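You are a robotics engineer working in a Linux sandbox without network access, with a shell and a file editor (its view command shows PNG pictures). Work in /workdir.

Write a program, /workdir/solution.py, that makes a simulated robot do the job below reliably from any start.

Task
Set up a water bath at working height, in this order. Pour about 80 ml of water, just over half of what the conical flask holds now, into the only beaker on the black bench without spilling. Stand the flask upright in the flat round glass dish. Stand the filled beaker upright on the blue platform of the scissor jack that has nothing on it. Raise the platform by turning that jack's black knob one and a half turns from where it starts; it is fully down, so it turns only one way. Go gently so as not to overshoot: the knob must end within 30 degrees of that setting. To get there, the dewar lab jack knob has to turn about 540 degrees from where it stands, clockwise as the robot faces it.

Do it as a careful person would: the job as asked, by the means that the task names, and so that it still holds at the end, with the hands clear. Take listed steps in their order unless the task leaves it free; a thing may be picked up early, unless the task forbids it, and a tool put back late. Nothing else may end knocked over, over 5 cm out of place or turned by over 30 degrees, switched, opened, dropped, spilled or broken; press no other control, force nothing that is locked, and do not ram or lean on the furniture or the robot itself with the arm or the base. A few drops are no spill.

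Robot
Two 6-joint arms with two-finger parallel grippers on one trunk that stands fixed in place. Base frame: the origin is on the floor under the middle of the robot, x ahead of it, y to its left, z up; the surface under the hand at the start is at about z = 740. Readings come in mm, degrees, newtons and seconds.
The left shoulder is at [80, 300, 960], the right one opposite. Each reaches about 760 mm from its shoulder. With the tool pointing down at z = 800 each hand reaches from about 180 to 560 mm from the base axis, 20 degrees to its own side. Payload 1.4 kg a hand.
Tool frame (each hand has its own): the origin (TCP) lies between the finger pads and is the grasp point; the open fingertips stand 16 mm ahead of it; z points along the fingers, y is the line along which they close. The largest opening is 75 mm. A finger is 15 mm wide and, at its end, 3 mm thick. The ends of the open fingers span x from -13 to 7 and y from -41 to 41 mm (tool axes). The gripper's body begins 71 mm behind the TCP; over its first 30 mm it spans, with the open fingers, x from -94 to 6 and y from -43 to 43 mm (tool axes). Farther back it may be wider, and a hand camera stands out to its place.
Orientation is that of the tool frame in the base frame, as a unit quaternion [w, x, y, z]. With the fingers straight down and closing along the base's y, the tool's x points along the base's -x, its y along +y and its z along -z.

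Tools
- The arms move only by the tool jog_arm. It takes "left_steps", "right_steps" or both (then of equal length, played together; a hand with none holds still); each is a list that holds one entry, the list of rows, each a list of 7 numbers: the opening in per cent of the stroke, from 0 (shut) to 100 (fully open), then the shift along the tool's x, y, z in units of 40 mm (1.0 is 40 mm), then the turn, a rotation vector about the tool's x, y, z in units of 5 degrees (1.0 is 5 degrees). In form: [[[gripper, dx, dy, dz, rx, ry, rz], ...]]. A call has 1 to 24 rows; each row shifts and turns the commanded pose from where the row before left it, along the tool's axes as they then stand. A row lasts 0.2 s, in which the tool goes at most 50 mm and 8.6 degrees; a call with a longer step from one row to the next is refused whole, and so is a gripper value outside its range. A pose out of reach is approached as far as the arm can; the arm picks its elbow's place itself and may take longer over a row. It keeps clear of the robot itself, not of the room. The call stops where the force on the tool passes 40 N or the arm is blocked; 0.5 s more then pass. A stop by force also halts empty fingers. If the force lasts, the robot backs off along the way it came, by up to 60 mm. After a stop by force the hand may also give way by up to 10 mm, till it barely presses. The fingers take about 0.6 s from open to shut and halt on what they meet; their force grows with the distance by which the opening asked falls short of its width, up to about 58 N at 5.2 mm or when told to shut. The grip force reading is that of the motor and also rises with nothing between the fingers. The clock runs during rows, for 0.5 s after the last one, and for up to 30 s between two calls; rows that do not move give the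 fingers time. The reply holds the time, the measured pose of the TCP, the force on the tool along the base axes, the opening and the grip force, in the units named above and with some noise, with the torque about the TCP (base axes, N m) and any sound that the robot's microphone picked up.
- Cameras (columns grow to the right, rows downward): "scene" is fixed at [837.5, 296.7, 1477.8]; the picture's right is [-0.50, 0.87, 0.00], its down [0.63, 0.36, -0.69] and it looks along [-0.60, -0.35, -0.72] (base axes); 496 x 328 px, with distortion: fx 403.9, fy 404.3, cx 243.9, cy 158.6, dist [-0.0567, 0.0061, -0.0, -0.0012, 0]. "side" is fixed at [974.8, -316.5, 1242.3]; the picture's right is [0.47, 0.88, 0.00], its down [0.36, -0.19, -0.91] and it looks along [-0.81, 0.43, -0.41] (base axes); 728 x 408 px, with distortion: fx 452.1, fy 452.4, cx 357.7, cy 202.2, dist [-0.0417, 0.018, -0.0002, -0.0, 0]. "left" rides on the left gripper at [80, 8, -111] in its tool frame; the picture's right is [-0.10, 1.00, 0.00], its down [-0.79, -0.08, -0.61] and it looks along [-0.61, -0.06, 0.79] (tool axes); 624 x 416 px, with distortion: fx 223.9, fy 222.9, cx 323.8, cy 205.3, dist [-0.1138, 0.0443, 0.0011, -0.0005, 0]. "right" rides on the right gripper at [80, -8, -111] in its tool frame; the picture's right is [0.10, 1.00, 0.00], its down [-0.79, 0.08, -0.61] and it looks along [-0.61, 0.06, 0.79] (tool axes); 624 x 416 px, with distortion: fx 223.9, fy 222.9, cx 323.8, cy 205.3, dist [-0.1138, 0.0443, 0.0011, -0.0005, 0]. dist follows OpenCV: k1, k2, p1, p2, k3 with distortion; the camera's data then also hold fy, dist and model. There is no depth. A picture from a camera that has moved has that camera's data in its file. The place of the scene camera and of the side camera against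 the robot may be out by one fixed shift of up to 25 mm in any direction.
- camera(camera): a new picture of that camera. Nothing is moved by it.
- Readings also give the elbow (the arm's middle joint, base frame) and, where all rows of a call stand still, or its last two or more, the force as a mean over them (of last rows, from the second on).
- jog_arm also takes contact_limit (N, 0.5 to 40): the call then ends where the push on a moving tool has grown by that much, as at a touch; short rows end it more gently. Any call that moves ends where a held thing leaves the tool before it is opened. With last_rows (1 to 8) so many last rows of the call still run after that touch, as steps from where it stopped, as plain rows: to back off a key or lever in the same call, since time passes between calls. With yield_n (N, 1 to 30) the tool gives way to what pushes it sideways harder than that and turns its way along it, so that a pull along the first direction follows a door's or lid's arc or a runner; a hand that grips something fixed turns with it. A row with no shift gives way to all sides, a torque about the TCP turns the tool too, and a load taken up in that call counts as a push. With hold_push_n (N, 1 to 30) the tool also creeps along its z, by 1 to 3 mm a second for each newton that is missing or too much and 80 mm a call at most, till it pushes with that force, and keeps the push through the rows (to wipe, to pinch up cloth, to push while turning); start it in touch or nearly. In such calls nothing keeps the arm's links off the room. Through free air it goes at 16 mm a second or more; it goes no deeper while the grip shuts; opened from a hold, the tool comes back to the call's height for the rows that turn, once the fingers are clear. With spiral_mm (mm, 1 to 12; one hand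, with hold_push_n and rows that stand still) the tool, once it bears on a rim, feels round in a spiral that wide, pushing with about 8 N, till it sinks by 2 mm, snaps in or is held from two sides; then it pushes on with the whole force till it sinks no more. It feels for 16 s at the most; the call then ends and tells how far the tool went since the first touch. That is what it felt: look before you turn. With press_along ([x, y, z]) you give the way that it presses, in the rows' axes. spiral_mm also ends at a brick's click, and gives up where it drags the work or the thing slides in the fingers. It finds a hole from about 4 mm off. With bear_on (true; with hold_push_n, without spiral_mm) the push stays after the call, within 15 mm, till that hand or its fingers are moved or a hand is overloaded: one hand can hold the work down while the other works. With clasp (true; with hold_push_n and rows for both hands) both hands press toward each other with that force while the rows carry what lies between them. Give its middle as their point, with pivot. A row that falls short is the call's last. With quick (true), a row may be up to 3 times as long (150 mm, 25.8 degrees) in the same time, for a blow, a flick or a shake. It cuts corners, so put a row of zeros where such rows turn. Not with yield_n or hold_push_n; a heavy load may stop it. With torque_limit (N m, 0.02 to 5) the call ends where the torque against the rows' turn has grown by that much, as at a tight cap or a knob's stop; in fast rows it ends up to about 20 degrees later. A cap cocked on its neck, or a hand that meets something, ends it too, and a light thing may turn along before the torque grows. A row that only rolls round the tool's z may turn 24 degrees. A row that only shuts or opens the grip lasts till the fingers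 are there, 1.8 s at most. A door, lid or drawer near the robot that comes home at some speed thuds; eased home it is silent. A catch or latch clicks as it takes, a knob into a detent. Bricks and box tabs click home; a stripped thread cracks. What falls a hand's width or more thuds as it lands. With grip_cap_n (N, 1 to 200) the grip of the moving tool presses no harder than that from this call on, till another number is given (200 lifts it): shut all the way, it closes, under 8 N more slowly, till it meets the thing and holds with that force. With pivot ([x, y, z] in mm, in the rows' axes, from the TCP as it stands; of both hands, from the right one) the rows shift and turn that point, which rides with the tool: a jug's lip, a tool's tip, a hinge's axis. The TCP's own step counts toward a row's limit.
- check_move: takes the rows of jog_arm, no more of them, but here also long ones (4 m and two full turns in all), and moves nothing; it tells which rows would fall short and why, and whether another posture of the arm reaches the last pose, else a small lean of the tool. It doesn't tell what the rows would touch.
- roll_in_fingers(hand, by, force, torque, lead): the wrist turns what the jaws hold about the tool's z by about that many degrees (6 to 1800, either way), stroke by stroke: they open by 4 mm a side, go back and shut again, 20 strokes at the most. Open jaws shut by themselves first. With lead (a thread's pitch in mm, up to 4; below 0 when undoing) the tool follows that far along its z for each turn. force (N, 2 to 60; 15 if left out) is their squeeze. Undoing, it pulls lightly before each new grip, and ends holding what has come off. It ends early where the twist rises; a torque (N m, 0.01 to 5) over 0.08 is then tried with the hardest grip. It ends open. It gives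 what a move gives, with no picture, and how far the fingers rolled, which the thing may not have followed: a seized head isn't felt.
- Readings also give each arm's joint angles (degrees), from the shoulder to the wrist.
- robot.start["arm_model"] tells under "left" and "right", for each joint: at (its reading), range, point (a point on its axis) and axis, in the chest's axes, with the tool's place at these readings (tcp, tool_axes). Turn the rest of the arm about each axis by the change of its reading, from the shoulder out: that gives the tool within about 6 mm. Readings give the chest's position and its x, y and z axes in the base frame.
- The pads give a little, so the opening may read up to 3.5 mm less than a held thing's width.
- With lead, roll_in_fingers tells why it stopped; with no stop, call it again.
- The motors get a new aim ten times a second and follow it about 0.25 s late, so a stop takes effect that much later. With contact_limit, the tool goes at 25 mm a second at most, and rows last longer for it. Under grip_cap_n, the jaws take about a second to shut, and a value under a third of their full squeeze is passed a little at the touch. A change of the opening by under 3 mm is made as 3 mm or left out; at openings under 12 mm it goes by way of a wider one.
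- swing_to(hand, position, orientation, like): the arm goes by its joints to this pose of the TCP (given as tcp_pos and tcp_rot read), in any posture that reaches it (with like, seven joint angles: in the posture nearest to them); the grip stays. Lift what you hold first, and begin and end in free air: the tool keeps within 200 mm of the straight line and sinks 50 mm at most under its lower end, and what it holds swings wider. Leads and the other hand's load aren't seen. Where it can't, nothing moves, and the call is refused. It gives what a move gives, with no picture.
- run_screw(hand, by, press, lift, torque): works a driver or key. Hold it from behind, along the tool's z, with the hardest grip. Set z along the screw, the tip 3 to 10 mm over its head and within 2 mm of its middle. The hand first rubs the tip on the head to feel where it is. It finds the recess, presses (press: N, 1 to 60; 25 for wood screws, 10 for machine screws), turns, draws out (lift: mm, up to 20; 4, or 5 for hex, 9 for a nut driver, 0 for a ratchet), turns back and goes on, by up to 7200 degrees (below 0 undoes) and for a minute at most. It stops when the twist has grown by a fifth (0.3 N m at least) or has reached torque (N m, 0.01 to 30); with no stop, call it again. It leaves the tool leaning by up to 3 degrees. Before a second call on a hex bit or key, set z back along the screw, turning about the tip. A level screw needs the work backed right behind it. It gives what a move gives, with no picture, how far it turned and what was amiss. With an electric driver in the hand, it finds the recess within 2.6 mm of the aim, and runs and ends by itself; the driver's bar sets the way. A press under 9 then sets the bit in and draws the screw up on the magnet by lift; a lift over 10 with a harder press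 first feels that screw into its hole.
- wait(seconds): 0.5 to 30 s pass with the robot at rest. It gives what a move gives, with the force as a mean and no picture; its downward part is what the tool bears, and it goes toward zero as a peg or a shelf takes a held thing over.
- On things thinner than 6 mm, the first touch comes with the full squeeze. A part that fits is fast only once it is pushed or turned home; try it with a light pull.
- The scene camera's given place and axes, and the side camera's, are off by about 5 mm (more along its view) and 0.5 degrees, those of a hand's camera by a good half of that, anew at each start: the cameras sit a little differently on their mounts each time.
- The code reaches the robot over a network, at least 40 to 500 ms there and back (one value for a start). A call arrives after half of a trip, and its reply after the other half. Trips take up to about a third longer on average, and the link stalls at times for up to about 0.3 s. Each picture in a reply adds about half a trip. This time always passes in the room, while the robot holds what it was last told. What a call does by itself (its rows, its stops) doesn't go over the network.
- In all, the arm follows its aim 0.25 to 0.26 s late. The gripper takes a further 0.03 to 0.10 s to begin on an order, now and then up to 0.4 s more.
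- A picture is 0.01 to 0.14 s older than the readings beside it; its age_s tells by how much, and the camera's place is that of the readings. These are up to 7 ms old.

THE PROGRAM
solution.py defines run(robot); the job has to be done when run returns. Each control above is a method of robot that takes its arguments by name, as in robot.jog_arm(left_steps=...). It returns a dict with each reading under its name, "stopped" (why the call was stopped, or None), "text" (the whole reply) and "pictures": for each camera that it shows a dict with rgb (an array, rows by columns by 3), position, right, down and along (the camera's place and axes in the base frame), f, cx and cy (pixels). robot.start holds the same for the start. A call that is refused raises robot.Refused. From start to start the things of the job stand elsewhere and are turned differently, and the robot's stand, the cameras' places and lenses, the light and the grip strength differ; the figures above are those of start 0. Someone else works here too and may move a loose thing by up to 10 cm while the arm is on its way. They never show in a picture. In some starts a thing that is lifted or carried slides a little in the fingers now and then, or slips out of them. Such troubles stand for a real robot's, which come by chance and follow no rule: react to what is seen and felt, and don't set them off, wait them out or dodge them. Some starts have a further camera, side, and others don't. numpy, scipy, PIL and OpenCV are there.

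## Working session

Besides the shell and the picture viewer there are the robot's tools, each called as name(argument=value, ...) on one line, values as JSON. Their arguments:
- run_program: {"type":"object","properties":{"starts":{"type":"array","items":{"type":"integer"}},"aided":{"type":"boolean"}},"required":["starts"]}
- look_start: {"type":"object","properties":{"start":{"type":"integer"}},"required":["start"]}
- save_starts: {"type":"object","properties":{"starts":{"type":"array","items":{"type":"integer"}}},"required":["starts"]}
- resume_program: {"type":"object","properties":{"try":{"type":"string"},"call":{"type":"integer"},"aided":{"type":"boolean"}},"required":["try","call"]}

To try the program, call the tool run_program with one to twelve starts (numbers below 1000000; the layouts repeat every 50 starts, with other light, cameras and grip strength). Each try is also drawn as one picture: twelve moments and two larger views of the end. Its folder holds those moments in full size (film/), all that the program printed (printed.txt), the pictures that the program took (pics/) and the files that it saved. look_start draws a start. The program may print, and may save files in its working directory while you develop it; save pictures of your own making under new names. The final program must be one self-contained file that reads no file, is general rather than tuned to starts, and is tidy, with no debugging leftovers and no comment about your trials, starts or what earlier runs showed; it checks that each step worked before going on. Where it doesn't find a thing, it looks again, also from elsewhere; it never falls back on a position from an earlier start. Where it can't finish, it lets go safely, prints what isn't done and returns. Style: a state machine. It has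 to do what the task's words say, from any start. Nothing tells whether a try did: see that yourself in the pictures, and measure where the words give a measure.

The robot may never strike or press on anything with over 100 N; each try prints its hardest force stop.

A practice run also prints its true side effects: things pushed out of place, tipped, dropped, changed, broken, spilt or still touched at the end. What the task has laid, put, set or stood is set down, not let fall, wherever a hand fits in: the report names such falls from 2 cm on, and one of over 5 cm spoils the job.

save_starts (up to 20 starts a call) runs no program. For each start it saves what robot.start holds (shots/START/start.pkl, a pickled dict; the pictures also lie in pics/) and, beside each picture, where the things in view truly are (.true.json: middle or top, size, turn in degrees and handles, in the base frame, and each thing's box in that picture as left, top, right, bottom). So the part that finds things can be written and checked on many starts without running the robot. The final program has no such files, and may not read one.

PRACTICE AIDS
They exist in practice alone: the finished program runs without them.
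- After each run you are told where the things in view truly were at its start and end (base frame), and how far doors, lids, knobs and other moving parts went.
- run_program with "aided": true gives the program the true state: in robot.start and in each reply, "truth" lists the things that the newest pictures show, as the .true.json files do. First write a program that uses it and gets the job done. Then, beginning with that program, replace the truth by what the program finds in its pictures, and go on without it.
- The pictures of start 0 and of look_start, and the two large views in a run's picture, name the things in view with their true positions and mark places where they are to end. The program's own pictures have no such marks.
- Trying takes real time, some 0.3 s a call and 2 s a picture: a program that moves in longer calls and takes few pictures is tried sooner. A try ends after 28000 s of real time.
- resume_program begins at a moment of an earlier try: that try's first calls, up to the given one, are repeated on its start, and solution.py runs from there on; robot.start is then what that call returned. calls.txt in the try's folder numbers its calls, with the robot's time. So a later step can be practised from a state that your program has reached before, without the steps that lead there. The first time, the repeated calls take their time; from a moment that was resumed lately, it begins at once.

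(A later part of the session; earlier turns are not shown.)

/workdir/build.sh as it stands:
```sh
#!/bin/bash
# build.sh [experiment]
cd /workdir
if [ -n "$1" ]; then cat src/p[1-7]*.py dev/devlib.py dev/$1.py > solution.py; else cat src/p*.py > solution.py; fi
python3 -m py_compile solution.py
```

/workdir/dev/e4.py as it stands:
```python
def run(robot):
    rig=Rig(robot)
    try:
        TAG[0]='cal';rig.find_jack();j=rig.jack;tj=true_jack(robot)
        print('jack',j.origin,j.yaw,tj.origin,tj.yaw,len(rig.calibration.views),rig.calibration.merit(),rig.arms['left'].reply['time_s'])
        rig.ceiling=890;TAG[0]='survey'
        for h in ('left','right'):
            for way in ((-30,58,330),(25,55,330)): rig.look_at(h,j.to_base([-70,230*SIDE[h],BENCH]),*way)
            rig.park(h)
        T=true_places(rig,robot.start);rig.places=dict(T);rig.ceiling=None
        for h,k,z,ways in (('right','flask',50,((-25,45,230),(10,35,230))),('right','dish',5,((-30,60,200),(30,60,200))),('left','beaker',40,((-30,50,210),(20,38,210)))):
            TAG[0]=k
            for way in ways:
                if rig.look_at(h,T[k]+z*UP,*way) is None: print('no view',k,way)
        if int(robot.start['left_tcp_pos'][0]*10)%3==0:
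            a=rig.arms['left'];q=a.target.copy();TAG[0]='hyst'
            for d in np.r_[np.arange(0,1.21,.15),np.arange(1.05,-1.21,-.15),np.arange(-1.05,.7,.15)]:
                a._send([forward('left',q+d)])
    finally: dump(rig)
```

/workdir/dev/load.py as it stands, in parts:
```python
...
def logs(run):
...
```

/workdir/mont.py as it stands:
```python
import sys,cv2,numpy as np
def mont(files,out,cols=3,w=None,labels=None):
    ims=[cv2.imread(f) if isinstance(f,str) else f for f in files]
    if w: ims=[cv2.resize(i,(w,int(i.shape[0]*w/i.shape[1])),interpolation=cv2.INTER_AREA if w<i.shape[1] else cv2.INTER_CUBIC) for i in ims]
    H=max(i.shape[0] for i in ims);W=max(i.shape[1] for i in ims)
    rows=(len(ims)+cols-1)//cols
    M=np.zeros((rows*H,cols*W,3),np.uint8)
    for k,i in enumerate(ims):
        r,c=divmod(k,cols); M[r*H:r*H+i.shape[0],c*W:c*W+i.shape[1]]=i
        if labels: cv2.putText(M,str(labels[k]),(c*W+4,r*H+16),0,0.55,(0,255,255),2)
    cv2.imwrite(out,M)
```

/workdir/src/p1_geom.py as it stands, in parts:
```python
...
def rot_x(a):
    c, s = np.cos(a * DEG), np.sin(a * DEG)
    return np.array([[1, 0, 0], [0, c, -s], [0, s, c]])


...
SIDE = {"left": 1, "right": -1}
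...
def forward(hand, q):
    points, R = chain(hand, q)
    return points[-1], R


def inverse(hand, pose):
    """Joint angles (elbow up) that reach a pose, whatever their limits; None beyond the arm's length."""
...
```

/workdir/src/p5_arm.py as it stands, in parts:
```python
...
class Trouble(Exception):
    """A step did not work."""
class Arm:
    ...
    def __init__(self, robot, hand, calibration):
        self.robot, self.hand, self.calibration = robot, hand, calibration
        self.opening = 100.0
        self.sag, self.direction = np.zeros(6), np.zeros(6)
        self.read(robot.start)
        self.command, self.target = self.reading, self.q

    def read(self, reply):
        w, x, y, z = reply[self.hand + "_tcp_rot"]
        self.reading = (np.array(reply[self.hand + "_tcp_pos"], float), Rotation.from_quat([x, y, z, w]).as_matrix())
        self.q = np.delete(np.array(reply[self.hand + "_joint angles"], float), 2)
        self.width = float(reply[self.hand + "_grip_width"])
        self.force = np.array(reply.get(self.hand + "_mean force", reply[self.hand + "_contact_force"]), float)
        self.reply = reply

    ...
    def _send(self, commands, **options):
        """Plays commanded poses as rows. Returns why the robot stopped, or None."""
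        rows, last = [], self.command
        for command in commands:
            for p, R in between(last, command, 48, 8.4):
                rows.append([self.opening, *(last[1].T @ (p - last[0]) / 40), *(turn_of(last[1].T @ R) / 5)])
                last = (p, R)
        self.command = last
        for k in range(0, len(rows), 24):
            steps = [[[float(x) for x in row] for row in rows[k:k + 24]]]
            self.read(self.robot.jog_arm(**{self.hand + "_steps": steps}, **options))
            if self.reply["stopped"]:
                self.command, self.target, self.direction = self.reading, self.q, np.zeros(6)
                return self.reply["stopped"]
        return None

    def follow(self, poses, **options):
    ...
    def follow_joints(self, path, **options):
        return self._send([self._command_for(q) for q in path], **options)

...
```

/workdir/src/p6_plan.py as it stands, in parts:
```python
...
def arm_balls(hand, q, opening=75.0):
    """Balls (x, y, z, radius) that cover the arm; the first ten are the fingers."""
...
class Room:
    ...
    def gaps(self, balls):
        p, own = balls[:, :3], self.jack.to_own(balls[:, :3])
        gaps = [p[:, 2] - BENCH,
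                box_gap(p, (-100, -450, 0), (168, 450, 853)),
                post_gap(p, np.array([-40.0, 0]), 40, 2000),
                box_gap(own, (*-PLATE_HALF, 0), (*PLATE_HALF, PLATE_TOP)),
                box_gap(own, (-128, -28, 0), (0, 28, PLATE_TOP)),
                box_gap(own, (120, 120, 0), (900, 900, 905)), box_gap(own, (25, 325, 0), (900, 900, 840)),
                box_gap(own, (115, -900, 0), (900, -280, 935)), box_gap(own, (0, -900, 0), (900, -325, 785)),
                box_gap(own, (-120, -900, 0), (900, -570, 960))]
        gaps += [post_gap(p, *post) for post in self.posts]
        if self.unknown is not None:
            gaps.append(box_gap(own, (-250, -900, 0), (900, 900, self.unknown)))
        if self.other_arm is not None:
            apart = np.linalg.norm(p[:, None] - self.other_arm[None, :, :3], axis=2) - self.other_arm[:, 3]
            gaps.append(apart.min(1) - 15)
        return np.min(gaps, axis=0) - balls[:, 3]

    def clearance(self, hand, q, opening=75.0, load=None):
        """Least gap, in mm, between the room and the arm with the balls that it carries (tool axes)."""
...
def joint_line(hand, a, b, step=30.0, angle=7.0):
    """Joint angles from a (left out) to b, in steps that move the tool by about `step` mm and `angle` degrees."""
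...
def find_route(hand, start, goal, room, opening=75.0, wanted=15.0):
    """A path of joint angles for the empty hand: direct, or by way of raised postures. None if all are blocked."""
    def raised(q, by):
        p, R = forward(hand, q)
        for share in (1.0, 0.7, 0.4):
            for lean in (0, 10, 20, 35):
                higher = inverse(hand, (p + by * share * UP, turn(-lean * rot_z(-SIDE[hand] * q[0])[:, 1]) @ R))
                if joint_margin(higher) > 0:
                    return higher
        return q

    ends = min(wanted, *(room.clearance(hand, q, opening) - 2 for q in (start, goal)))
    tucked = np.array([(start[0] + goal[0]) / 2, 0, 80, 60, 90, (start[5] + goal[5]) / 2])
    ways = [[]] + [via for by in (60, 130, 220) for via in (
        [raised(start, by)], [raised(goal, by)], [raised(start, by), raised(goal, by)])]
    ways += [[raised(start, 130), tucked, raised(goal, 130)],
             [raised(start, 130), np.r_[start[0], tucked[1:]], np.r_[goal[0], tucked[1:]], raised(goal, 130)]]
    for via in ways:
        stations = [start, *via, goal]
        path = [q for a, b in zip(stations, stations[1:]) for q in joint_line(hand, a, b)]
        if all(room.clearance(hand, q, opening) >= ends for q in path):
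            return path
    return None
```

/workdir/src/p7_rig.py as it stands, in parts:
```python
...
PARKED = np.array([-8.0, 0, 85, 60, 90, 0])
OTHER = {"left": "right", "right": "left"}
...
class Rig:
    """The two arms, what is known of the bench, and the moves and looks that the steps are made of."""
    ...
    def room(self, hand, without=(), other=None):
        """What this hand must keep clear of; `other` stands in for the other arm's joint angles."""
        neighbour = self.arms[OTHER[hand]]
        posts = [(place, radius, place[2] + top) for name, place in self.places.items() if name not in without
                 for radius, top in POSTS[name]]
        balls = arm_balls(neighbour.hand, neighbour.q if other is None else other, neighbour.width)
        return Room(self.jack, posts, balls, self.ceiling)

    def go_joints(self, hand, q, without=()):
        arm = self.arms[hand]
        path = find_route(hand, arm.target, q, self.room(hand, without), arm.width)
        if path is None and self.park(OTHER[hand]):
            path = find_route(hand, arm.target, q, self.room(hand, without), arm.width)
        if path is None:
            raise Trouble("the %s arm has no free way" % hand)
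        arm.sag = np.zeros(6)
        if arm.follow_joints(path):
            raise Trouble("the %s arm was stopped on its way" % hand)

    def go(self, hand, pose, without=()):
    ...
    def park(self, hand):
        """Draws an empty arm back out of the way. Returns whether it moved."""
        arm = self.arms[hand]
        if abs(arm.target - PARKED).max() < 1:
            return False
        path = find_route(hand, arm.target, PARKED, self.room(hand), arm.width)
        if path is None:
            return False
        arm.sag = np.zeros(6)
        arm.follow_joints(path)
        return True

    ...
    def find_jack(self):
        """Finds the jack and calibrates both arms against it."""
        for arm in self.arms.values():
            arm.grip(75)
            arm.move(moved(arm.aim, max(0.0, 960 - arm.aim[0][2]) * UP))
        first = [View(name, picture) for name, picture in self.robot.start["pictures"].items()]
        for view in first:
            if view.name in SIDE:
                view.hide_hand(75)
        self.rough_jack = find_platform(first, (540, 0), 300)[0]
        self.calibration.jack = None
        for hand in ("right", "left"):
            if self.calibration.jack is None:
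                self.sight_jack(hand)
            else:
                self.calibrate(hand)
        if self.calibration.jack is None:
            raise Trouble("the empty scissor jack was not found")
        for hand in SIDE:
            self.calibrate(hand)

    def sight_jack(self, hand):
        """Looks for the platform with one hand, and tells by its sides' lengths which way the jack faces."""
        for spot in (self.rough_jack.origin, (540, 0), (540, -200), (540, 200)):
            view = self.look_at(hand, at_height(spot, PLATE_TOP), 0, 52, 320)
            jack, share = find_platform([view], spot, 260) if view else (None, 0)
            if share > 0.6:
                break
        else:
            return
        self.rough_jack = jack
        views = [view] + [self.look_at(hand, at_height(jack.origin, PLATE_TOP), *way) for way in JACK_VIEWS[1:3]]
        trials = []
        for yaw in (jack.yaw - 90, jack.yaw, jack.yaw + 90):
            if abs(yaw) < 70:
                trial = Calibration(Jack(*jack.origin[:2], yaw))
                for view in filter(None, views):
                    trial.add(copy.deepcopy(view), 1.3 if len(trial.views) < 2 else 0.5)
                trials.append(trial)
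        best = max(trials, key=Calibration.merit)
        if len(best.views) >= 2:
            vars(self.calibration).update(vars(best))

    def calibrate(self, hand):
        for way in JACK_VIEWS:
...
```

```bash
cd /workdir; cat > dev/t14.py <<'E'
exec(open('/workdir/dev/load.py').read())
import matplotlib;matplotlib.use('Agg')
E
python3 -c "import matplotlib" ; cat > dev/t14.py <<'E'
exec(open('/workdir/dev/load.py').read())
D=logs('008_start4')
for r in D['q']:
    b=[t for t in r['truth'] if t['name']=='lab beaker']
    if b and (b[0]['tilt']>0 or b[0]['centre'][0]!=320): print('first beaker change',r['tag'],r['t'],b[0]['centre']);break
print([ (l['tag'],l['t']) for l in D['views']][-3:])
for s in (15,27):
    D=logs(f'008_start{s}');H=[r for r in D['q'] if r['tag']=='hyst'];q0=H[0]['cmd']
    if s==15:
        for r in H: print('%5.2f'%(r['cmd']-q0)[0],r['q']-q0,r['force'])
    E=np.array([r['cmd']-r['q'] for r in H]);print(s,q0,E[5:9].mean(0),E[20:25].mean(0))
for s in (0,4,15,27,9,20):
    D=logs(f'008_start{s}')
    for h in SIDE:
        H=[r for r in D['q'] if r['tag']!='hyst' and r['hand']==h and r['n']>2]
        E=np.array([r['cmd']-r['q'] for r in H]);S=np.array([r['dir'] for r in H])
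        f=[np.linalg.lstsq(np.c_[S[:,i],np.ones(len(S))],E[:,i],rcond=None)[0] for i in range(6)];f=np.array(f)
        print(s,h,'lag',f[:,0],'bias',f[:,1],'res',(E-S*f[:,0]-f[:,1]).std(0))
E
python3 dev/t14.py
```

```text
first beaker change beaker 56.7 [276.0, 105.0, 795.0]
[('dish', 53.7), ('beaker', 57.6), ('beaker', 62.2)]
 0.00 [-2.46 -1.13  1.61  1.14 -0.14 -1.4 ] [2.  0.8 0.6]
 0.15 [-2.46 -1.13  1.81  1.34  0.06 -1.1 ] [-4.5  0.6 -1.4]
 0.30 [-2.36 -1.13  1.91  1.14  0.16 -1.1 ] [ 3.9 -0.5  0.3]
 0.45 [-2.16 -1.13  2.11  1.64  0.26 -1.1 ] [1.9 0.3 0.5]
 0.60 [-2.06 -1.13  2.11  1.74  0.56 -0.8 ] [2.1 0.5 1.4]
 0.75 [-1.96 -1.13  2.41  1.64  0.66 -0.8 ] [-2.1  0.4  1.1]
 0.90 [-1.76 -1.13  2.51  2.24  0.76 -0.4 ] [-0.6  1.2  0.5]
 1.05 [-1.66 -1.13  2.61  2.04  0.86 -0.4 ] [2.1 0.1 0.8]
 1.20 [-1.56 -1.13  2.71  2.24  1.06 -0.4 ] [1.2 1.2 0.4]
 1.05 [-1.56 -1.03  2.71  2.24  1.16 -0.4 ] [-2.3 -0.4  0.5]
 0.90 [-1.76 -1.03  2.71  1.94  1.06 -0.4 ] [-6.4 -0.6  0.7]
 0.75 [-1.66 -1.03  2.61  1.94  1.16 -0.4 ] [-4.3  0.7  0.4]
 0.60 [-1.76 -1.13  2.31  2.04  0.96 -0.4 ] [-2.7  0.2  0.1]
 0.45 [-1.86 -1.13  2.11  1.54  0.96 -0.8 ] [3.2 0.2 0.9]
 0.30 [-1.86 -1.13  2.11  1.54  0.96 -0.8 ] [-0.7 -0.5 -0.1]
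 0.15 [-1.86 -1.13  1.31  1.84  0.86 -0.8 ] [ 0.1 -0.8 -1.4]
 0.00 [-1.96 -1.13  1.31  1.94  0.76 -0.8 ] [-3.  -1.1 -1.5]
-0.15 [-2.26 -1.13  1.21  1.14  0.26 -1.2 ] [-1.2  0.1 -0.8]
-0.30 [-2.26 -1.13  1.01  1.24  0.26 -1.2 ] [-3.6  0.1 -1. ]
-0.45 [-2.56 -1.13  1.01  1.04  0.06 -1.2 ] [-1.6 -0.1 -1.8]
-0.60 [-2.86 -1.13  0.81  1.04 -0.34 -1.7 ] [-3.2 -0.5 -2.5]
-0.75 [-2.96 -1.23  0.51  1.04 -0.34 -1.6 ] [-2.8 -0.7 -2.4]
-0.90 [-2.96 -1.33  0.31  0.44 -0.34 -1.7 ] [-1.5 -1.2 -1.5]
-1.05 [-3.26 -1.33  0.31  0.44 -0.74 -2.  ] [ 0.  -0.4 -3.5]
-1.20 [-3.36 -1.53  0.21  0.04 -0.74 -2.1 ] [ 2.1 -1.2 -1.3]
-1.05 [-3.26 -1.53  0.21  0.24 -0.74 -2.  ] [ 0.7  0.4 -0.9]
-0.90 [-3.16 -1.53  0.21  0.14 -0.74 -2.  ] [ 6.  -0.6  0.9]
-0.75 [-3.16 -1.53  0.21  0.64 -0.74 -2.  ] [ 2.1 -0.2  0.1]
-0.60 [-3.16 -1.53  0.21  0.84 -0.74 -2.  ] [ 2.8  0.7 -0.1]
-0.45 [-2.96 -1.53  0.51  1.24 -0.24 -1.8 ] [ 4.1 -0.3  0.1]
-0.30 [-2.96 -1.53  0.51  1.24 -0.34 -1.8 ] [3.4 0.5 1.3]
-0.15 [-2.66 -1.43  1.01  1.04 -0.04 -1.8 ] [ 2.6 -0.1  0.4]
 0.00 [-2.46 -1.43  1.21  1.54 -0.04 -1.3 ] [ 0.5  1.4 -0.5]
 0.15 [-2.36 -1.53  1.61  1.24  0.06 -1.2 ] [ 6.9 -0.4  0.6]
 0.30 [-2.16 -1.43  1.81  1.24  0.46 -1.  ] [2.5 1.2 0.6]
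 0.45 [-2.16 -1.43  1.81  1.64  0.36 -1.  ] [-1.6  0.6  0.4]
 0.60 [-2.06 -1.43  2.21  1.54  0.36 -1.  ] [-0.6  1.2  1.8]
15 [  6.66  35.23  89.09  18.76 103.64  27.7 ] [ 2.71  2.1  -1.58 -1.06  0.14  1.47] [ 2.18  0.41 -1.33 -1.5  -0.4   0.92]
27 [ 6.69 34.83 92.69 15.11 95.57 41.22] [ 15.59   9.93 -10.94  -6.81  -0.58   2.49] [ 15.25   8.35 -10.01  -7.71  -1.19   2.38]
0 left lag [ 3.51  4.94 20.11  8.19  3.99 12.98] bias [ -9.39 -23.65  28.41 -17.8   -2.44  -6.22] res [17.33 20.51 22.01 14.12  7.24 19.48]
0 right lag [0.13 0.77 0.65 0.34 0.29 0.32] bias [-0.01  0.24 -0.3   0.01  0.06 -0.02] res [0.1  0.6  1.11 0.67 0.17 0.12]
4 left lag [ 8.05  9.76 11.57  8.15  8.73 14.93] bias [ -7.83 -13.11  21.53 -17.38   2.57  24.47] res [14.41 15.88 25.48 12.15  3.83 21.96]
4 right lag [0.22 0.61 0.41 0.29 0.33 0.37] bias [-0.08  0.1  -0.13 -0.01  0.05 -0.01] res [0.09 0.16 0.14 0.14 0.17 0.13]
15 left lag [0.54 1.25 1.11 0.95 0.81 0.22] bias [ 2.05  0.96 -1.56 -0.89 -0.47  0.61] res [1.03 0.62 1.92 0.93 0.89 0.46]
15 right lag [0.21 0.5  0.46 0.27 0.18 0.19] bias [ 0.03  0.02 -0.05 -0.04  0.    0.07] res [0.2  0.2  0.24 0.23 0.19 0.2 ]
27 left lag [0.07 3.95 5.02 1.87 0.49 0.4 ] bias [12.4   5.12 -8.15 -5.   -0.22  0.24] res [4.51 3.53 8.66 4.89 1.77 1.99]
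27 right lag [0.2  0.5  0.24 0.37 0.29 0.36] bias [-0.09 -0.13  0.11  0.02  0.16 -0.13] res [0.16 0.22 0.41 0.29 0.16 0.19]
9 left lag [11.09  4.16  7.75  2.05  9.51 20.61] bias [-15.33 -10.24  14.52   0.22   7.41  34.91] res [10.3  12.8  14.3   7.4   4.27 34.99]
9 right lag [0.21 0.72 0.48 0.19 0.32 0.33] bias [ 0.   -0.11 -0.04  0.02  0.09  0.01] res [0.11 0.29 0.53 0.22 0.16 0.14]
20 left lag [ 8.76 11.47 17.12  9.99  7.54 32.14] bias [-16.67 -15.64  40.89 -16.22   3.41  -0.86] res [13.91 17.39 32.04 20.15  3.78 20.08]
20 right lag [0.16 0.85 0.59 0.13 0.34 0.35] bias [-0.02 -0.05 -0.11  0.04 -0.11 -0.06] res [0.05 0.26 0.39 0.4  0.18 0.1 ]Traceback (most recent call last):
  File "<string>", line 1, in <module>
    import matplotlib
ModuleNotFoundError: No module named 'matplotlib'
```

```bash
cd /workdir; cat > dev/t14.py <<'E'
exec(open('/workdir/dev/load.py').read())
for s in (9,15):
    D=logs(f'008_start{s}')
    for r in D['q']:
        if r['tag']!='hyst' and r['hand']=='left': print(r['tag'],r['t'],r['n'],r['cmd'],r['q']-r['cmd'],(forward('left',r['q'])[0]-forward('left',r['cmd'])[0]).round(),r['stopped'])
E
python3 dev/t14.py; cut -c1-200 runs/008_start9/calls.txt | sed -n 1,30p
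```

```text
cal 0.8 1 [-0.38 26.68 93.04 59.94 90.34 -0.38] [-0.02 -0.08  0.06 -0.04  0.06  0.08] [-0.  0.  0.] None
cal 2.0 3 [-0.3  23.65 79.16 76.   90.4  -0.3 ] [-0.    0.55  0.64 -0.4   0.1   0.1 ] [-1.  0. -6.] None
cal 21.6 10 [24.14 51.17 34.11 72.25 82.06 19.74] [-0.94  0.23 -0.81  0.25  0.84 -0.74] [ 6. 10.  1.] None
cal 22.5 2 [24.14 51.17 34.11 72.25 82.06 19.74] [-0.94  0.23 -0.81  0.25  0.84 -0.74] [ 6. 10.  1.] None
cal 26.2 21 [ 29.2   41.92  48.18  66.74  81.4  -76.63] [-1.9  -7.42  2.32 -5.04  0.5  30.13] [-7. 13. 52.] None
cal 27.2 2 [ 29.2   41.92  48.18  66.74  81.4  -76.63] [-1.9  -7.42  2.32 -5.04  0.6  30.13] [-7. 13. 52.] None
cal 28.4 19 [ 34.91  36.28  56.39  61.1  100.7   60.59] [  -7.61   -1.78   -5.79    0.6   -18.8  -106.99] [46. 69. 46.] None
cal 29.4 2 [ 34.91  36.28  56.39  61.1  100.7   60.59] [  -7.61   -1.78   -5.79    0.6   -18.8  -106.99] [46. 69. 46.] None
survey 30.3 10 [  3.21  20.73  88.12  54.72  79.2  -29.85] [ 24.09  13.77 -37.52   6.98   2.7  -16.55] [  67. -198.   96.] None
survey 31.3 2 [  3.21  20.73  88.12  54.72  79.2  -29.85] [ 24.09  13.77 -37.52   6.98   2.7  -16.55] [  67. -198.   96.] None
survey 32.5 8 [14.8  14.62 97.45 48.11 99.06 34.38] [ 13.4   17.08 -42.05  10.69 -12.56 -71.88] [  83. -128.   98.] None
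survey 33.5 2 [14.8  14.62 97.45 48.11 99.06 34.38] [ 13.5   17.08 -42.05  10.69 -12.56 -71.88] [  82. -129.   98.] None
survey 34.5 8 [-8.12 -0.62 84.65 60.18 89.65 -0.22] [ 36.42  32.32 -29.25  -1.38  -3.15 -37.28] [  98. -276.  -51.] None
beaker 59.9 9 [ 13.28  11.67 117.67  28.27  75.43 -26.5 ] [ 21.82  25.43 -19.87   8.63   5.87 -51.  ] [  13. -124.  -76.] None
beaker 60.9 2 [ 13.28  11.67 117.67  28.27  75.43 -26.5 ] [ 21.82  25.43 -19.87   8.63   5.87 -51.1 ] [  13. -124.  -76.] None
beaker 63.3 8 [ 24.25  -1.87 137.04   8.4  105.04  27.7 ] [  8.35  24.47  -6.14 -16.2  -23.14 -60.  ] [ 11. -93. -86.] None
beaker 64.2 2 [ 24.25  -1.87 137.04   8.4  105.04  27.7 ] [  8.35  24.57  -6.14 -16.2  -23.04 -60.  ] [ 11. -93. -86.] None
cal 0.8 1 [ 0.26 26.5  93.08 59.97 90.57 -0.2 ] [ 0.04  0.1  -0.08  0.13  0.03 -0.1 ] [-0. -0. -0.] None
cal 2.0 3 [ 0.3  23.68 79.14 76.1  90.6  -0.3 ] [ 0.2   0.02  1.66 -0.7   0.    0.1 ] [-4. -1. -7.] None
cal 22.4 11 [31.69 42.21 52.36 57.25 89.41  5.4 ] [-4.49 -2.31  3.54  2.65  3.59 -0.2 ] [ 5. 55. -3.] None
cal 23.5 2 [31.69 42.21 52.36 57.25 89.41  5.4 ] [-4.49 -2.31  3.54  2.65  3.59 -0.2 ] [ 5. 55. -3.] None
cal 30.4 12 [ 30.78  49.19  36.52  70.64  82.12 -74.88] [-1.68 -2.19  2.88  0.56  0.28 -0.12] [-1. 20.  3.] None
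cal 31.4 2 [ 30.78  49.19  36.52  70.64  82.12 -74.88] [-1.68 -2.09  2.78  0.66  0.28 -0.12] [-2. 20.  2.] None
cal 36.4 20 [ 36.23  42.97  46.13  64.22 101.49  63.05] [-2.03 -0.07  1.37  1.38 -0.39 -0.75] [ 2. 20. -9.] None
cal 37.4 2 [ 36.23  42.97  46.13  64.22 101.49  63.05] [-2.03 -0.07  1.37  1.38 -0.39 -0.85] [  2.  20. -10.] None
survey 41.4 15 [ 10.91  51.81  36.73  66.84  88.76 -58.1 ] [-1.91 -1.71  3.17 -0.04  0.84 -0.4 ] [-6. 22. -1.] None
survey 42.4 2 [ 10.91  51.81  36.73  66.84  88.76 -58.1 ] [-1.81 -1.71  3.17 -0.04  0.84 -0.3 ] [-7. 21. -2.] None
survey 45.6 12 [12.9  55.98 37.99 59.64 97.8  25.01] [-2.3  -2.78  3.51  0.26  0.1  -1.11] [-7. 25.  6.] None
survey 46.6 2 [12.9  55.98 37.99 59.64 97.8  25.01] [-2.2  -2.78  3.51  0.26  0.1  -1.11] [-7. 24.  6.] None
survey 49.9 12 [-8.12 -0.62 85.35 59.82 89.65 -0.22] [-2.08  1.72 -4.05  3.68  0.85 -0.68] [-3. 16.  7.] None
beaker 77.3 11 [  0.1   53.34  53.33  49.74  76.68 -22.76] [-2.5  -2.04  2.07  1.56  1.12 -0.74] [-12.  27.   5.] None
beaker 78.4 2 [  0.1   53.34  53.33  49.74  76.68 -22.76] [-2.5  -2.04  2.07  1.56  1.12 -0.74] [-12.  27.   5.] None
beaker 80.9 8 [  6.78  34.61  89.44  18.58 103.99  27.92] [-2.78 -0.51  0.96  1.52 -0.49 -1.62] [-9. 26. -5.] None
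beaker 81.9 2 [  6.78  34.61  89.44  18.58 103.99  27.92] [-2.78 -0.61  1.16  1.52 -0.49 -1.62] [-10.  26.  -5.] None
1 0.8 s jog_arm
2 2.0 s jog_arm
3 2.7 s jog_arm
4 4.1 s jog_arm
5 7.1 s jog_arm
6 8.1 s jog_arm
7 8.2 s camera
8 11.3 s jog_arm
9 12.3 s jog_arm
10 12.4 s camera
11 17.0 s jog_arm
12 18.1 s jog_arm
13 18.2 s camera
14 21.6 s jog_arm
15 22.5 s jog_arm
16 22.6 s camera
17 26.2 s jog_arm
18 27.2 s jog_arm
19 27.3 s camera
20 28.4 s jog_arm
21 29.4 s jog_arm
22 29.4 s camera
23 30.3 s jog_arm
24 31.3 s jog_arm
25 31.4 s camera
26 32.5 s jog_arm
27 33.5 s jog_arm
28 33.5 s camera
29 34.5 s jog_arm
30 37.2 s jog_arm
```

```bash
cd /workdir; cat > dev/e5.py <<'E'
def run(robot):
    rig=Rig(robot);l,r=rig.arms['left'],rig.arms['right']
    for a in (l,r): a.follow_joints(joint_line(a.hand,a.target,PARKED))
    r.follow_joints(joint_line('right',r.target,np.array([35,30,55,60,90,0.])))
    for b in (10,20,25,30,35,40):
        l.follow_joints(joint_line('left',l.target,np.array([b,30,55,60,90,0.])))
        A,B=arm_balls('left',l.q),arm_balls('right',r.q)
        gap=(np.linalg.norm(A[:,None,:3]-B[None,:,:3],axis=2)-A[:,3:]-B[:,3]).min()
        print(b,'gap',round(gap),l.q-l.target,l.reply['stopped'],repr(l.reply['text'][:260]))
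        if abs(l.q-l.target).max()>2: break
    print(l.reply['text'])
    goal=np.array([15,30,55,60,90,0.]);p,R=forward('left',goal);x,y,z,w=Rotation.from_matrix(R).as_quat()
    l.read(robot.swing_to(hand='left',position=p.tolist(),orientation=[w,x,y,z],like=np.insert(goal,2,0).tolist()));print(l.q-goal,l.reply['time_s'])
    l.command=(p,R);l.target=goal
    for d in (5,-5,5,-5):
        l.follow_joints(joint_line('left',l.target,goal+d));print(l.q-l.target,l.reply['time_s'])
E
./build.sh e5
```

```text
(no output)
```

run_program(starts=[9])

```text
start 9: the program crashed; ended at 14 s after 9 calls; force stops 0; side effects: none; picture: runs/009_start9/film.png
truly, at the start (base frame, mm): conical flask middle [627.0, -212.0, 812.0], turned 88.0 degrees; lab beaker middle [416.0, 193.0, 787.0], turned 73.0 degrees; petri dish middle [522.0, -310.0, 747.0], turned -172.0 degrees; dewar lab jack top top [580.0, 0.0, 796.0], turned -90.0 degrees; dewar lab jack knob middle [483.0, 0.0, 768.0], turned to -0.0 degrees (shut 0.0, open 5040.0); wiping cloth middle [457.0, 478.0, 741.0], its own corners [[334.0, 604.0, 741.0], [330.0, 365.0, 741.0], [571.0, 358.0, 741.0], [576.0, 597.0, 741.0]], 100% lying open; lid middle [640.0, 360.0, 829.0], turned -90.0 degrees; silica sand jar middle [640.0, 360.0, 786.0], turned -90.0 degrees; lid middle [640.0, 440.0, 829.0], turned -90.0 degrees; soapy water tray middle [628.0, -400.0, 761.0], turned -90.0 degrees; lab thermometer middle [360.0, -550.0, 745.0], turned -90.0 degrees; silica gel jar middle [640.0, 440.0, 786.0], turned -90.0 degrees; marker pen middle [430.0, -600.0, 749.0], turned -90.0 degrees; dewar lab jack thrust collar middle [490.0, 0.0, 768.0], slid to -0.0 (shut -2.0, open 70.0); front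 organiser lid middle [747.0, 277.0, 896.0], turned to -0.0 degrees (shut 0.0, open 100.0); dewar lab jack lower inner arm middle [536.0, 0.0, 764.0], turned to -0.0 degrees (shut -2.0, open 62.0)
truly, at the end (base frame, mm): conical flask middle [627.0, -212.0, 812.0], turned 88.0 degrees; lab beaker middle [416.0, 193.0, 787.0], turned 73.0 degrees; petri dish middle [522.0, -310.0, 747.0], turned -172.0 degrees; dewar lab jack top top [580.0, 0.0, 796.0], turned -90.0 degrees; dewar lab jack knob middle [483.0, 0.0, 768.0], turned to -0.0 degrees (shut 0.0, open 5040.0); dewar lab jack platform middle [580.0, 0.0, 793.0], slid to -0.0 (shut 0.0, open 126.0); dewar lab jack upper inner arm middle [548.0, 0.0, 779.0], turned to -0.0 degrees (shut -2.0, open 62.0); dewar lab jack thrust collar middle [490.0, 0.0, 768.0], slid to -0.0 (shut -2.0, open 70.0); dewar lab jack lower inner arm middle [536.0, 0.0, 764.0], turned to -0.0 degrees (shut -2.0, open 62.0); dewar lab jack upper outer arm middle [612.0, 0.0, 779.0], turned to -0.0 degrees (shut -2.0, open 62.0); dewar lab jack lower outer arm middle [624.0, 0.0, 764.0], turned to -0.0 degrees (shut -2.0, open 62.0); dewar lab jack middle [580.0, 0.0, 748.0], turned -90.0 degrees; front organiser lid middle [747.0, 277.0, 896.0], turned to -0.0 degrees (shut 0.0, open 100.0); lid middle [640.0, 360.0, 829.0], turned -90.0 degrees; second organiser lid middle [804.0, 277.0, 896.0], turned to -0.0 degrees (shut 0.0, open 100.0); silica sand jar middle [640.0, 360.0, 786.0], turned -90.0 degrees
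truly, parts that move: dewar lab jack knob turns from 0 (shut) to 5040 (open) degrees: -0 at the start, -0 to -0 on the way, -0 at the end; dewar lab jack thrust collar slides from -2 (shut) to 70 (open) mm: -0 at the start, -0 to -0 on the way, -0 at the end; front organiser lid turns from 0 (shut) to 100 (open) degrees: -0 at the start, -0 to -0 on the way, -0 at the end; dewar lab jack lower inner arm turns from -2 (shut) to 62 (open) degrees: -0 at the start, -0 to -0 on the way, -0 at the end; dewar lab jack upper inner arm turns from -2 (shut) to 62 (open) degrees: -0 at the start, -0 to -0 on the way, -0 at the end; dewar lab jack platform slides from 0 (shut) to 126 (open) mm: -0 at the start, -0 to -0 on the way, -0 at the end; second organiser lid turns from 0 (shut) to 100 (open) degrees: -0 at the start, -0 to -0 on the way, -0 at the end; dewar lab jack upper outer arm turns from -2 (shut) to 62 (open) degrees: -0 at the start, -0 to -0 on the way, -0 at the end
e: [1.6, -1.7, 1.3]\nleft_ft_torque: [-0.03, 0.02, 0.05]\nleft_grip_width: 75.1\nleft_gripper_force: 0.2\nleft_joint angles: [24.9, 31.0, 0.0, 54.6, 60.0,'
30 gap -6 [-1.4  1.3 -0.9  0.3  1.6 -0.3] None 'time_s: 12.8\nleft_tcp_pos: [497.3, 67.1, 1041.2]\nleft_tcp_rot: [0.288, 0.235, 0.926, -0.059]\nleft_contact_force: [-3.5, 6.2, -3.4]\nleft_ft_torque: [-0.23, -0.05, -0.08]\nleft_grip_width: 74.8\nleft_gripper_force: 0.1\nleft_joint angles: [28.6, 31.3, 0.0, 54.1, 60'
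35 gap -7 [-6.   1.3 -0.9  0.3  2.4 -0.6] None 'time_s: 13.5\nleft_tcp_pos: [496.7, 66.0, 1041.3]\nleft_tcp_rot: [0.29, 0.238, 0.925, -0.053]\nleft_contact_force: [1.8, 4.2, -1.9]\nleft_ft_torque: [-0.19, 0.03, -0.1]\nleft_grip_width: 74.8\nleft_gripper_force: 0.0\nleft_joint angles: [29.0, 31.3, 0.0, 54.1, 60.3, '
time_s: 13.5
left_tcp_pos: [496.7, 66.0, 1041.3]
left_tcp_rot: [0.29, 0.238, 0.925, -0.053]
left_contact_force: [1.8, 4.2, -1.9]
left_ft_torque: [-0.19, 0.03, -0.1]
left_grip_width: 74.8
left_gripper_force: 0.0
left_joint angles: [29.0, 31.3, 0.0, 54.1, 60.3, 92.4, -0.6]
left_elbow: [198.0, 224.1, 1185.2]
left hand out of reach, approached as far as the arm can: row 1 (row 1: the arm would meet the other arm; short by 18.0 mm and 2.0 degrees)
right_tcp_pos: [455.3, -22.3, 1045.0]
right_tcp_rot: [0.269, -0.291, 0.914, 0.087]
right_contact_force: [-4.0, -4.4, -0.9]
right_ft_torque: [0.33, -0.08, 0.13]
right_grip_width: 74.8
right_gripper_force: 0.0
right_joint angles: [35.0, 29.6, 0.0, 55.5, 62.0, 89.6, -0.2]
right_elbow: [182.8, -213.9, 1189.9]
left joints allow a turn about the tool's z of: [0.0, -120.0]
chest position: [-0.1, 0.0, 959.9]
chest axes: [[1.0, 0.0, 0.0], [0.0, 1.0, 0.0], [0.0, 0.0, 1.0]]
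Traceback (most recent call last):
  File "solution.py", line 821, in run
    l.read(robot.swing_to(hand='left',position=p.tolist(),orientation=[w,x,y,z],like=np.insert(goal,2,0).tolist()));print(l.q-goal,l.reply['time_s'])
           ~~~~~~~~~~~~~~^^^^^^^^^^^^^^^^^^^^^^^^^^^^^^^^^^^^^^^^^^^^^^^^^^^^^^^^^^^^^^^^^^^^^^^^^^^^^^^^^^^^^^^^^
Refused: it found no way there; nothing moved
```

```bash
cd /workdir
python3 - <<'E'
s=open('/workdir/src/p5_arm.py').read()
s=s.replace('''            if self.reply["stopped"]:
                self.command, self.target, self.direction = self.reading, self.q, np.zeros(6)
                return self.reply["stopped"]
        return None
''','''            stop = self.reply["stopped"] or ("out of reach" if "hand out of reach" in self.reply["text"] else None)
            if stop:
                self.command, self.target, self.direction = self.reading, self.q, np.zeros(6)
                self.in_step = False
                return stop
        return None

    def regain_step(self):
        """After a stop the robot's commanded pose is known only roughly; an absolute move makes it exact again."""
        if self.in_step:
            return
        x, y, z, w = Rotation.from_matrix(self.command[1]).as_quat()
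        try:
            self.read(self.robot.swing_to(hand=self.hand, position=self.command[0].tolist(), orientation=[w, x, y, z],
                                          like=np.insert(self.q, 2, 0).tolist()))
            self.in_step = not self.reply["stopped"]
        except self.robot.Refused:
            pass
''')
s=s.replace('''        self.command, self.target = self.reading, self.q

''','''        self.command, self.target, self.in_step = self.reading, self.q, True

''',1)
open('/workdir/src/p5_arm.py','w').write(s)
s=open('/workdir/src/p7_rig.py').read()
s=s.replace('''        arm = self.arms[hand]
        path = find_route(hand, arm.target, q, self.room(hand, without), arm.width)
''','''        arm = self.arms[hand]
        if self.room(hand).arm_gaps(arm_balls(hand, q)).min() < 15:
            self.park(OTHER[hand])
        path = find_route(hand, arm.target, q, self.room(hand, without), arm.width)
''')
s=s.replace('''            raise Trouble("the %s arm was stopped on its way" % hand)
''','''            raise Trouble("the %s arm was stopped on its way" % hand)
''')
s=s.replace('''        arm.follow_joints(path)
        return True''','''        arm.follow_joints(path)
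        arm.regain_step()
        return True''')
s=s.replace('''        for hand in ("right", "left"):
            if self.calibration.jack is None:
                self.sight_jack(hand)
            else:
                self.calibrate(hand)
        if self.calibration.jack is None:
            raise Trouble("the empty scissor jack was not found")
        for hand in SIDE:
            self.calibrate(hand)
''','''        if not any(self.sight_jack(hand) for hand in ("right", "left")):
            raise Trouble("the empty scissor jack was not found")
        for hand in ("right", "left"):
            self.calibrate(hand)
''')
s=s.replace('''        else:
            return
        self.rough_jack = jack''','''        else:
            return False
        self.rough_jack = jack''')
s=s.replace('''            vars(self.calibration).update(vars(best))
''','''            vars(self.calibration).update(vars(best))
        return self.calibration.jack is not None
''')
open('/workdir/src/p7_rig.py','w').write(s)
s=open('/workdir/src/p6_plan.py').read()
s=s.replace('''        if self.other_arm is not None:
            apart = np.linalg.norm(p[:, None] - self.other_arm[None, :, :3], axis=2) - self.other_arm[:, 3]
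            gaps.append(apart.min(1) - 15)
        return np.min(gaps, axis=0) - balls[:, 3]
''','''        gaps = np.min(gaps, axis=0) - balls[:, 3]
        return gaps if self.other_arm is None else np.minimum(gaps, self.arm_gaps(balls))

    def arm_gaps(self, balls):
        apart = np.linalg.norm(balls[:, None, :3] - self.other_arm[None, :, :3], axis=2) - self.other_arm[:, 3]
        return apart.min(1) - balls[:, 3] - 15
''')
s=s.replace('''    ends = min(wanted, *(room.clearance(hand, q, opening) - 2 for q in (start, goal)))
''','''    at_start, at_goal = (room.clearance(hand, q, opening) - 2 for q in (start, goal))
''')
s=s.replace('''        if all(room.clearance(hand, q, opening) >= ends for q in path):
            return path
''','''        gone = np.cumsum([np.linalg.norm(forward(hand, a)[0] - forward(hand, b)[0]) for a, b in zip([start] + path, path)])
        needed = np.minimum(wanted, np.minimum(at_start + gone / 8, max(at_goal, 0) + (gone[-1] - gone) / 8))
        if all(room.clearance(hand, q, opening) >= gap for q, gap in zip(path, needed)):
            return path
''')
open('/workdir/src/p6_plan.py','w').write(s)
s=open('/workdir/dev/e4.py').read()
a=s.index("        if int(robot");b=s.index("    finally")
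s=s[:a]+'''        a=rig.arms['left'];rig.park('left');a.command=(a.command[0]+[4,4,4],a.command[1]@rot_x(1));a.in_step=False;a.regain_step();print('sync',a.in_step,a.q-inverse('left',a.command),a.reply['time_s'])
        q=a.target.copy();TAG[0]='sync'
        for d in (4,-4,4,-4): a.follow_joints(joint_line('left',a.target,q+d));print(a.q-a.target)
'''+s[b:]
open('/workdir/dev/e4.py','w').write(s)
E
./build.sh e4
```

```text
(no output)
```

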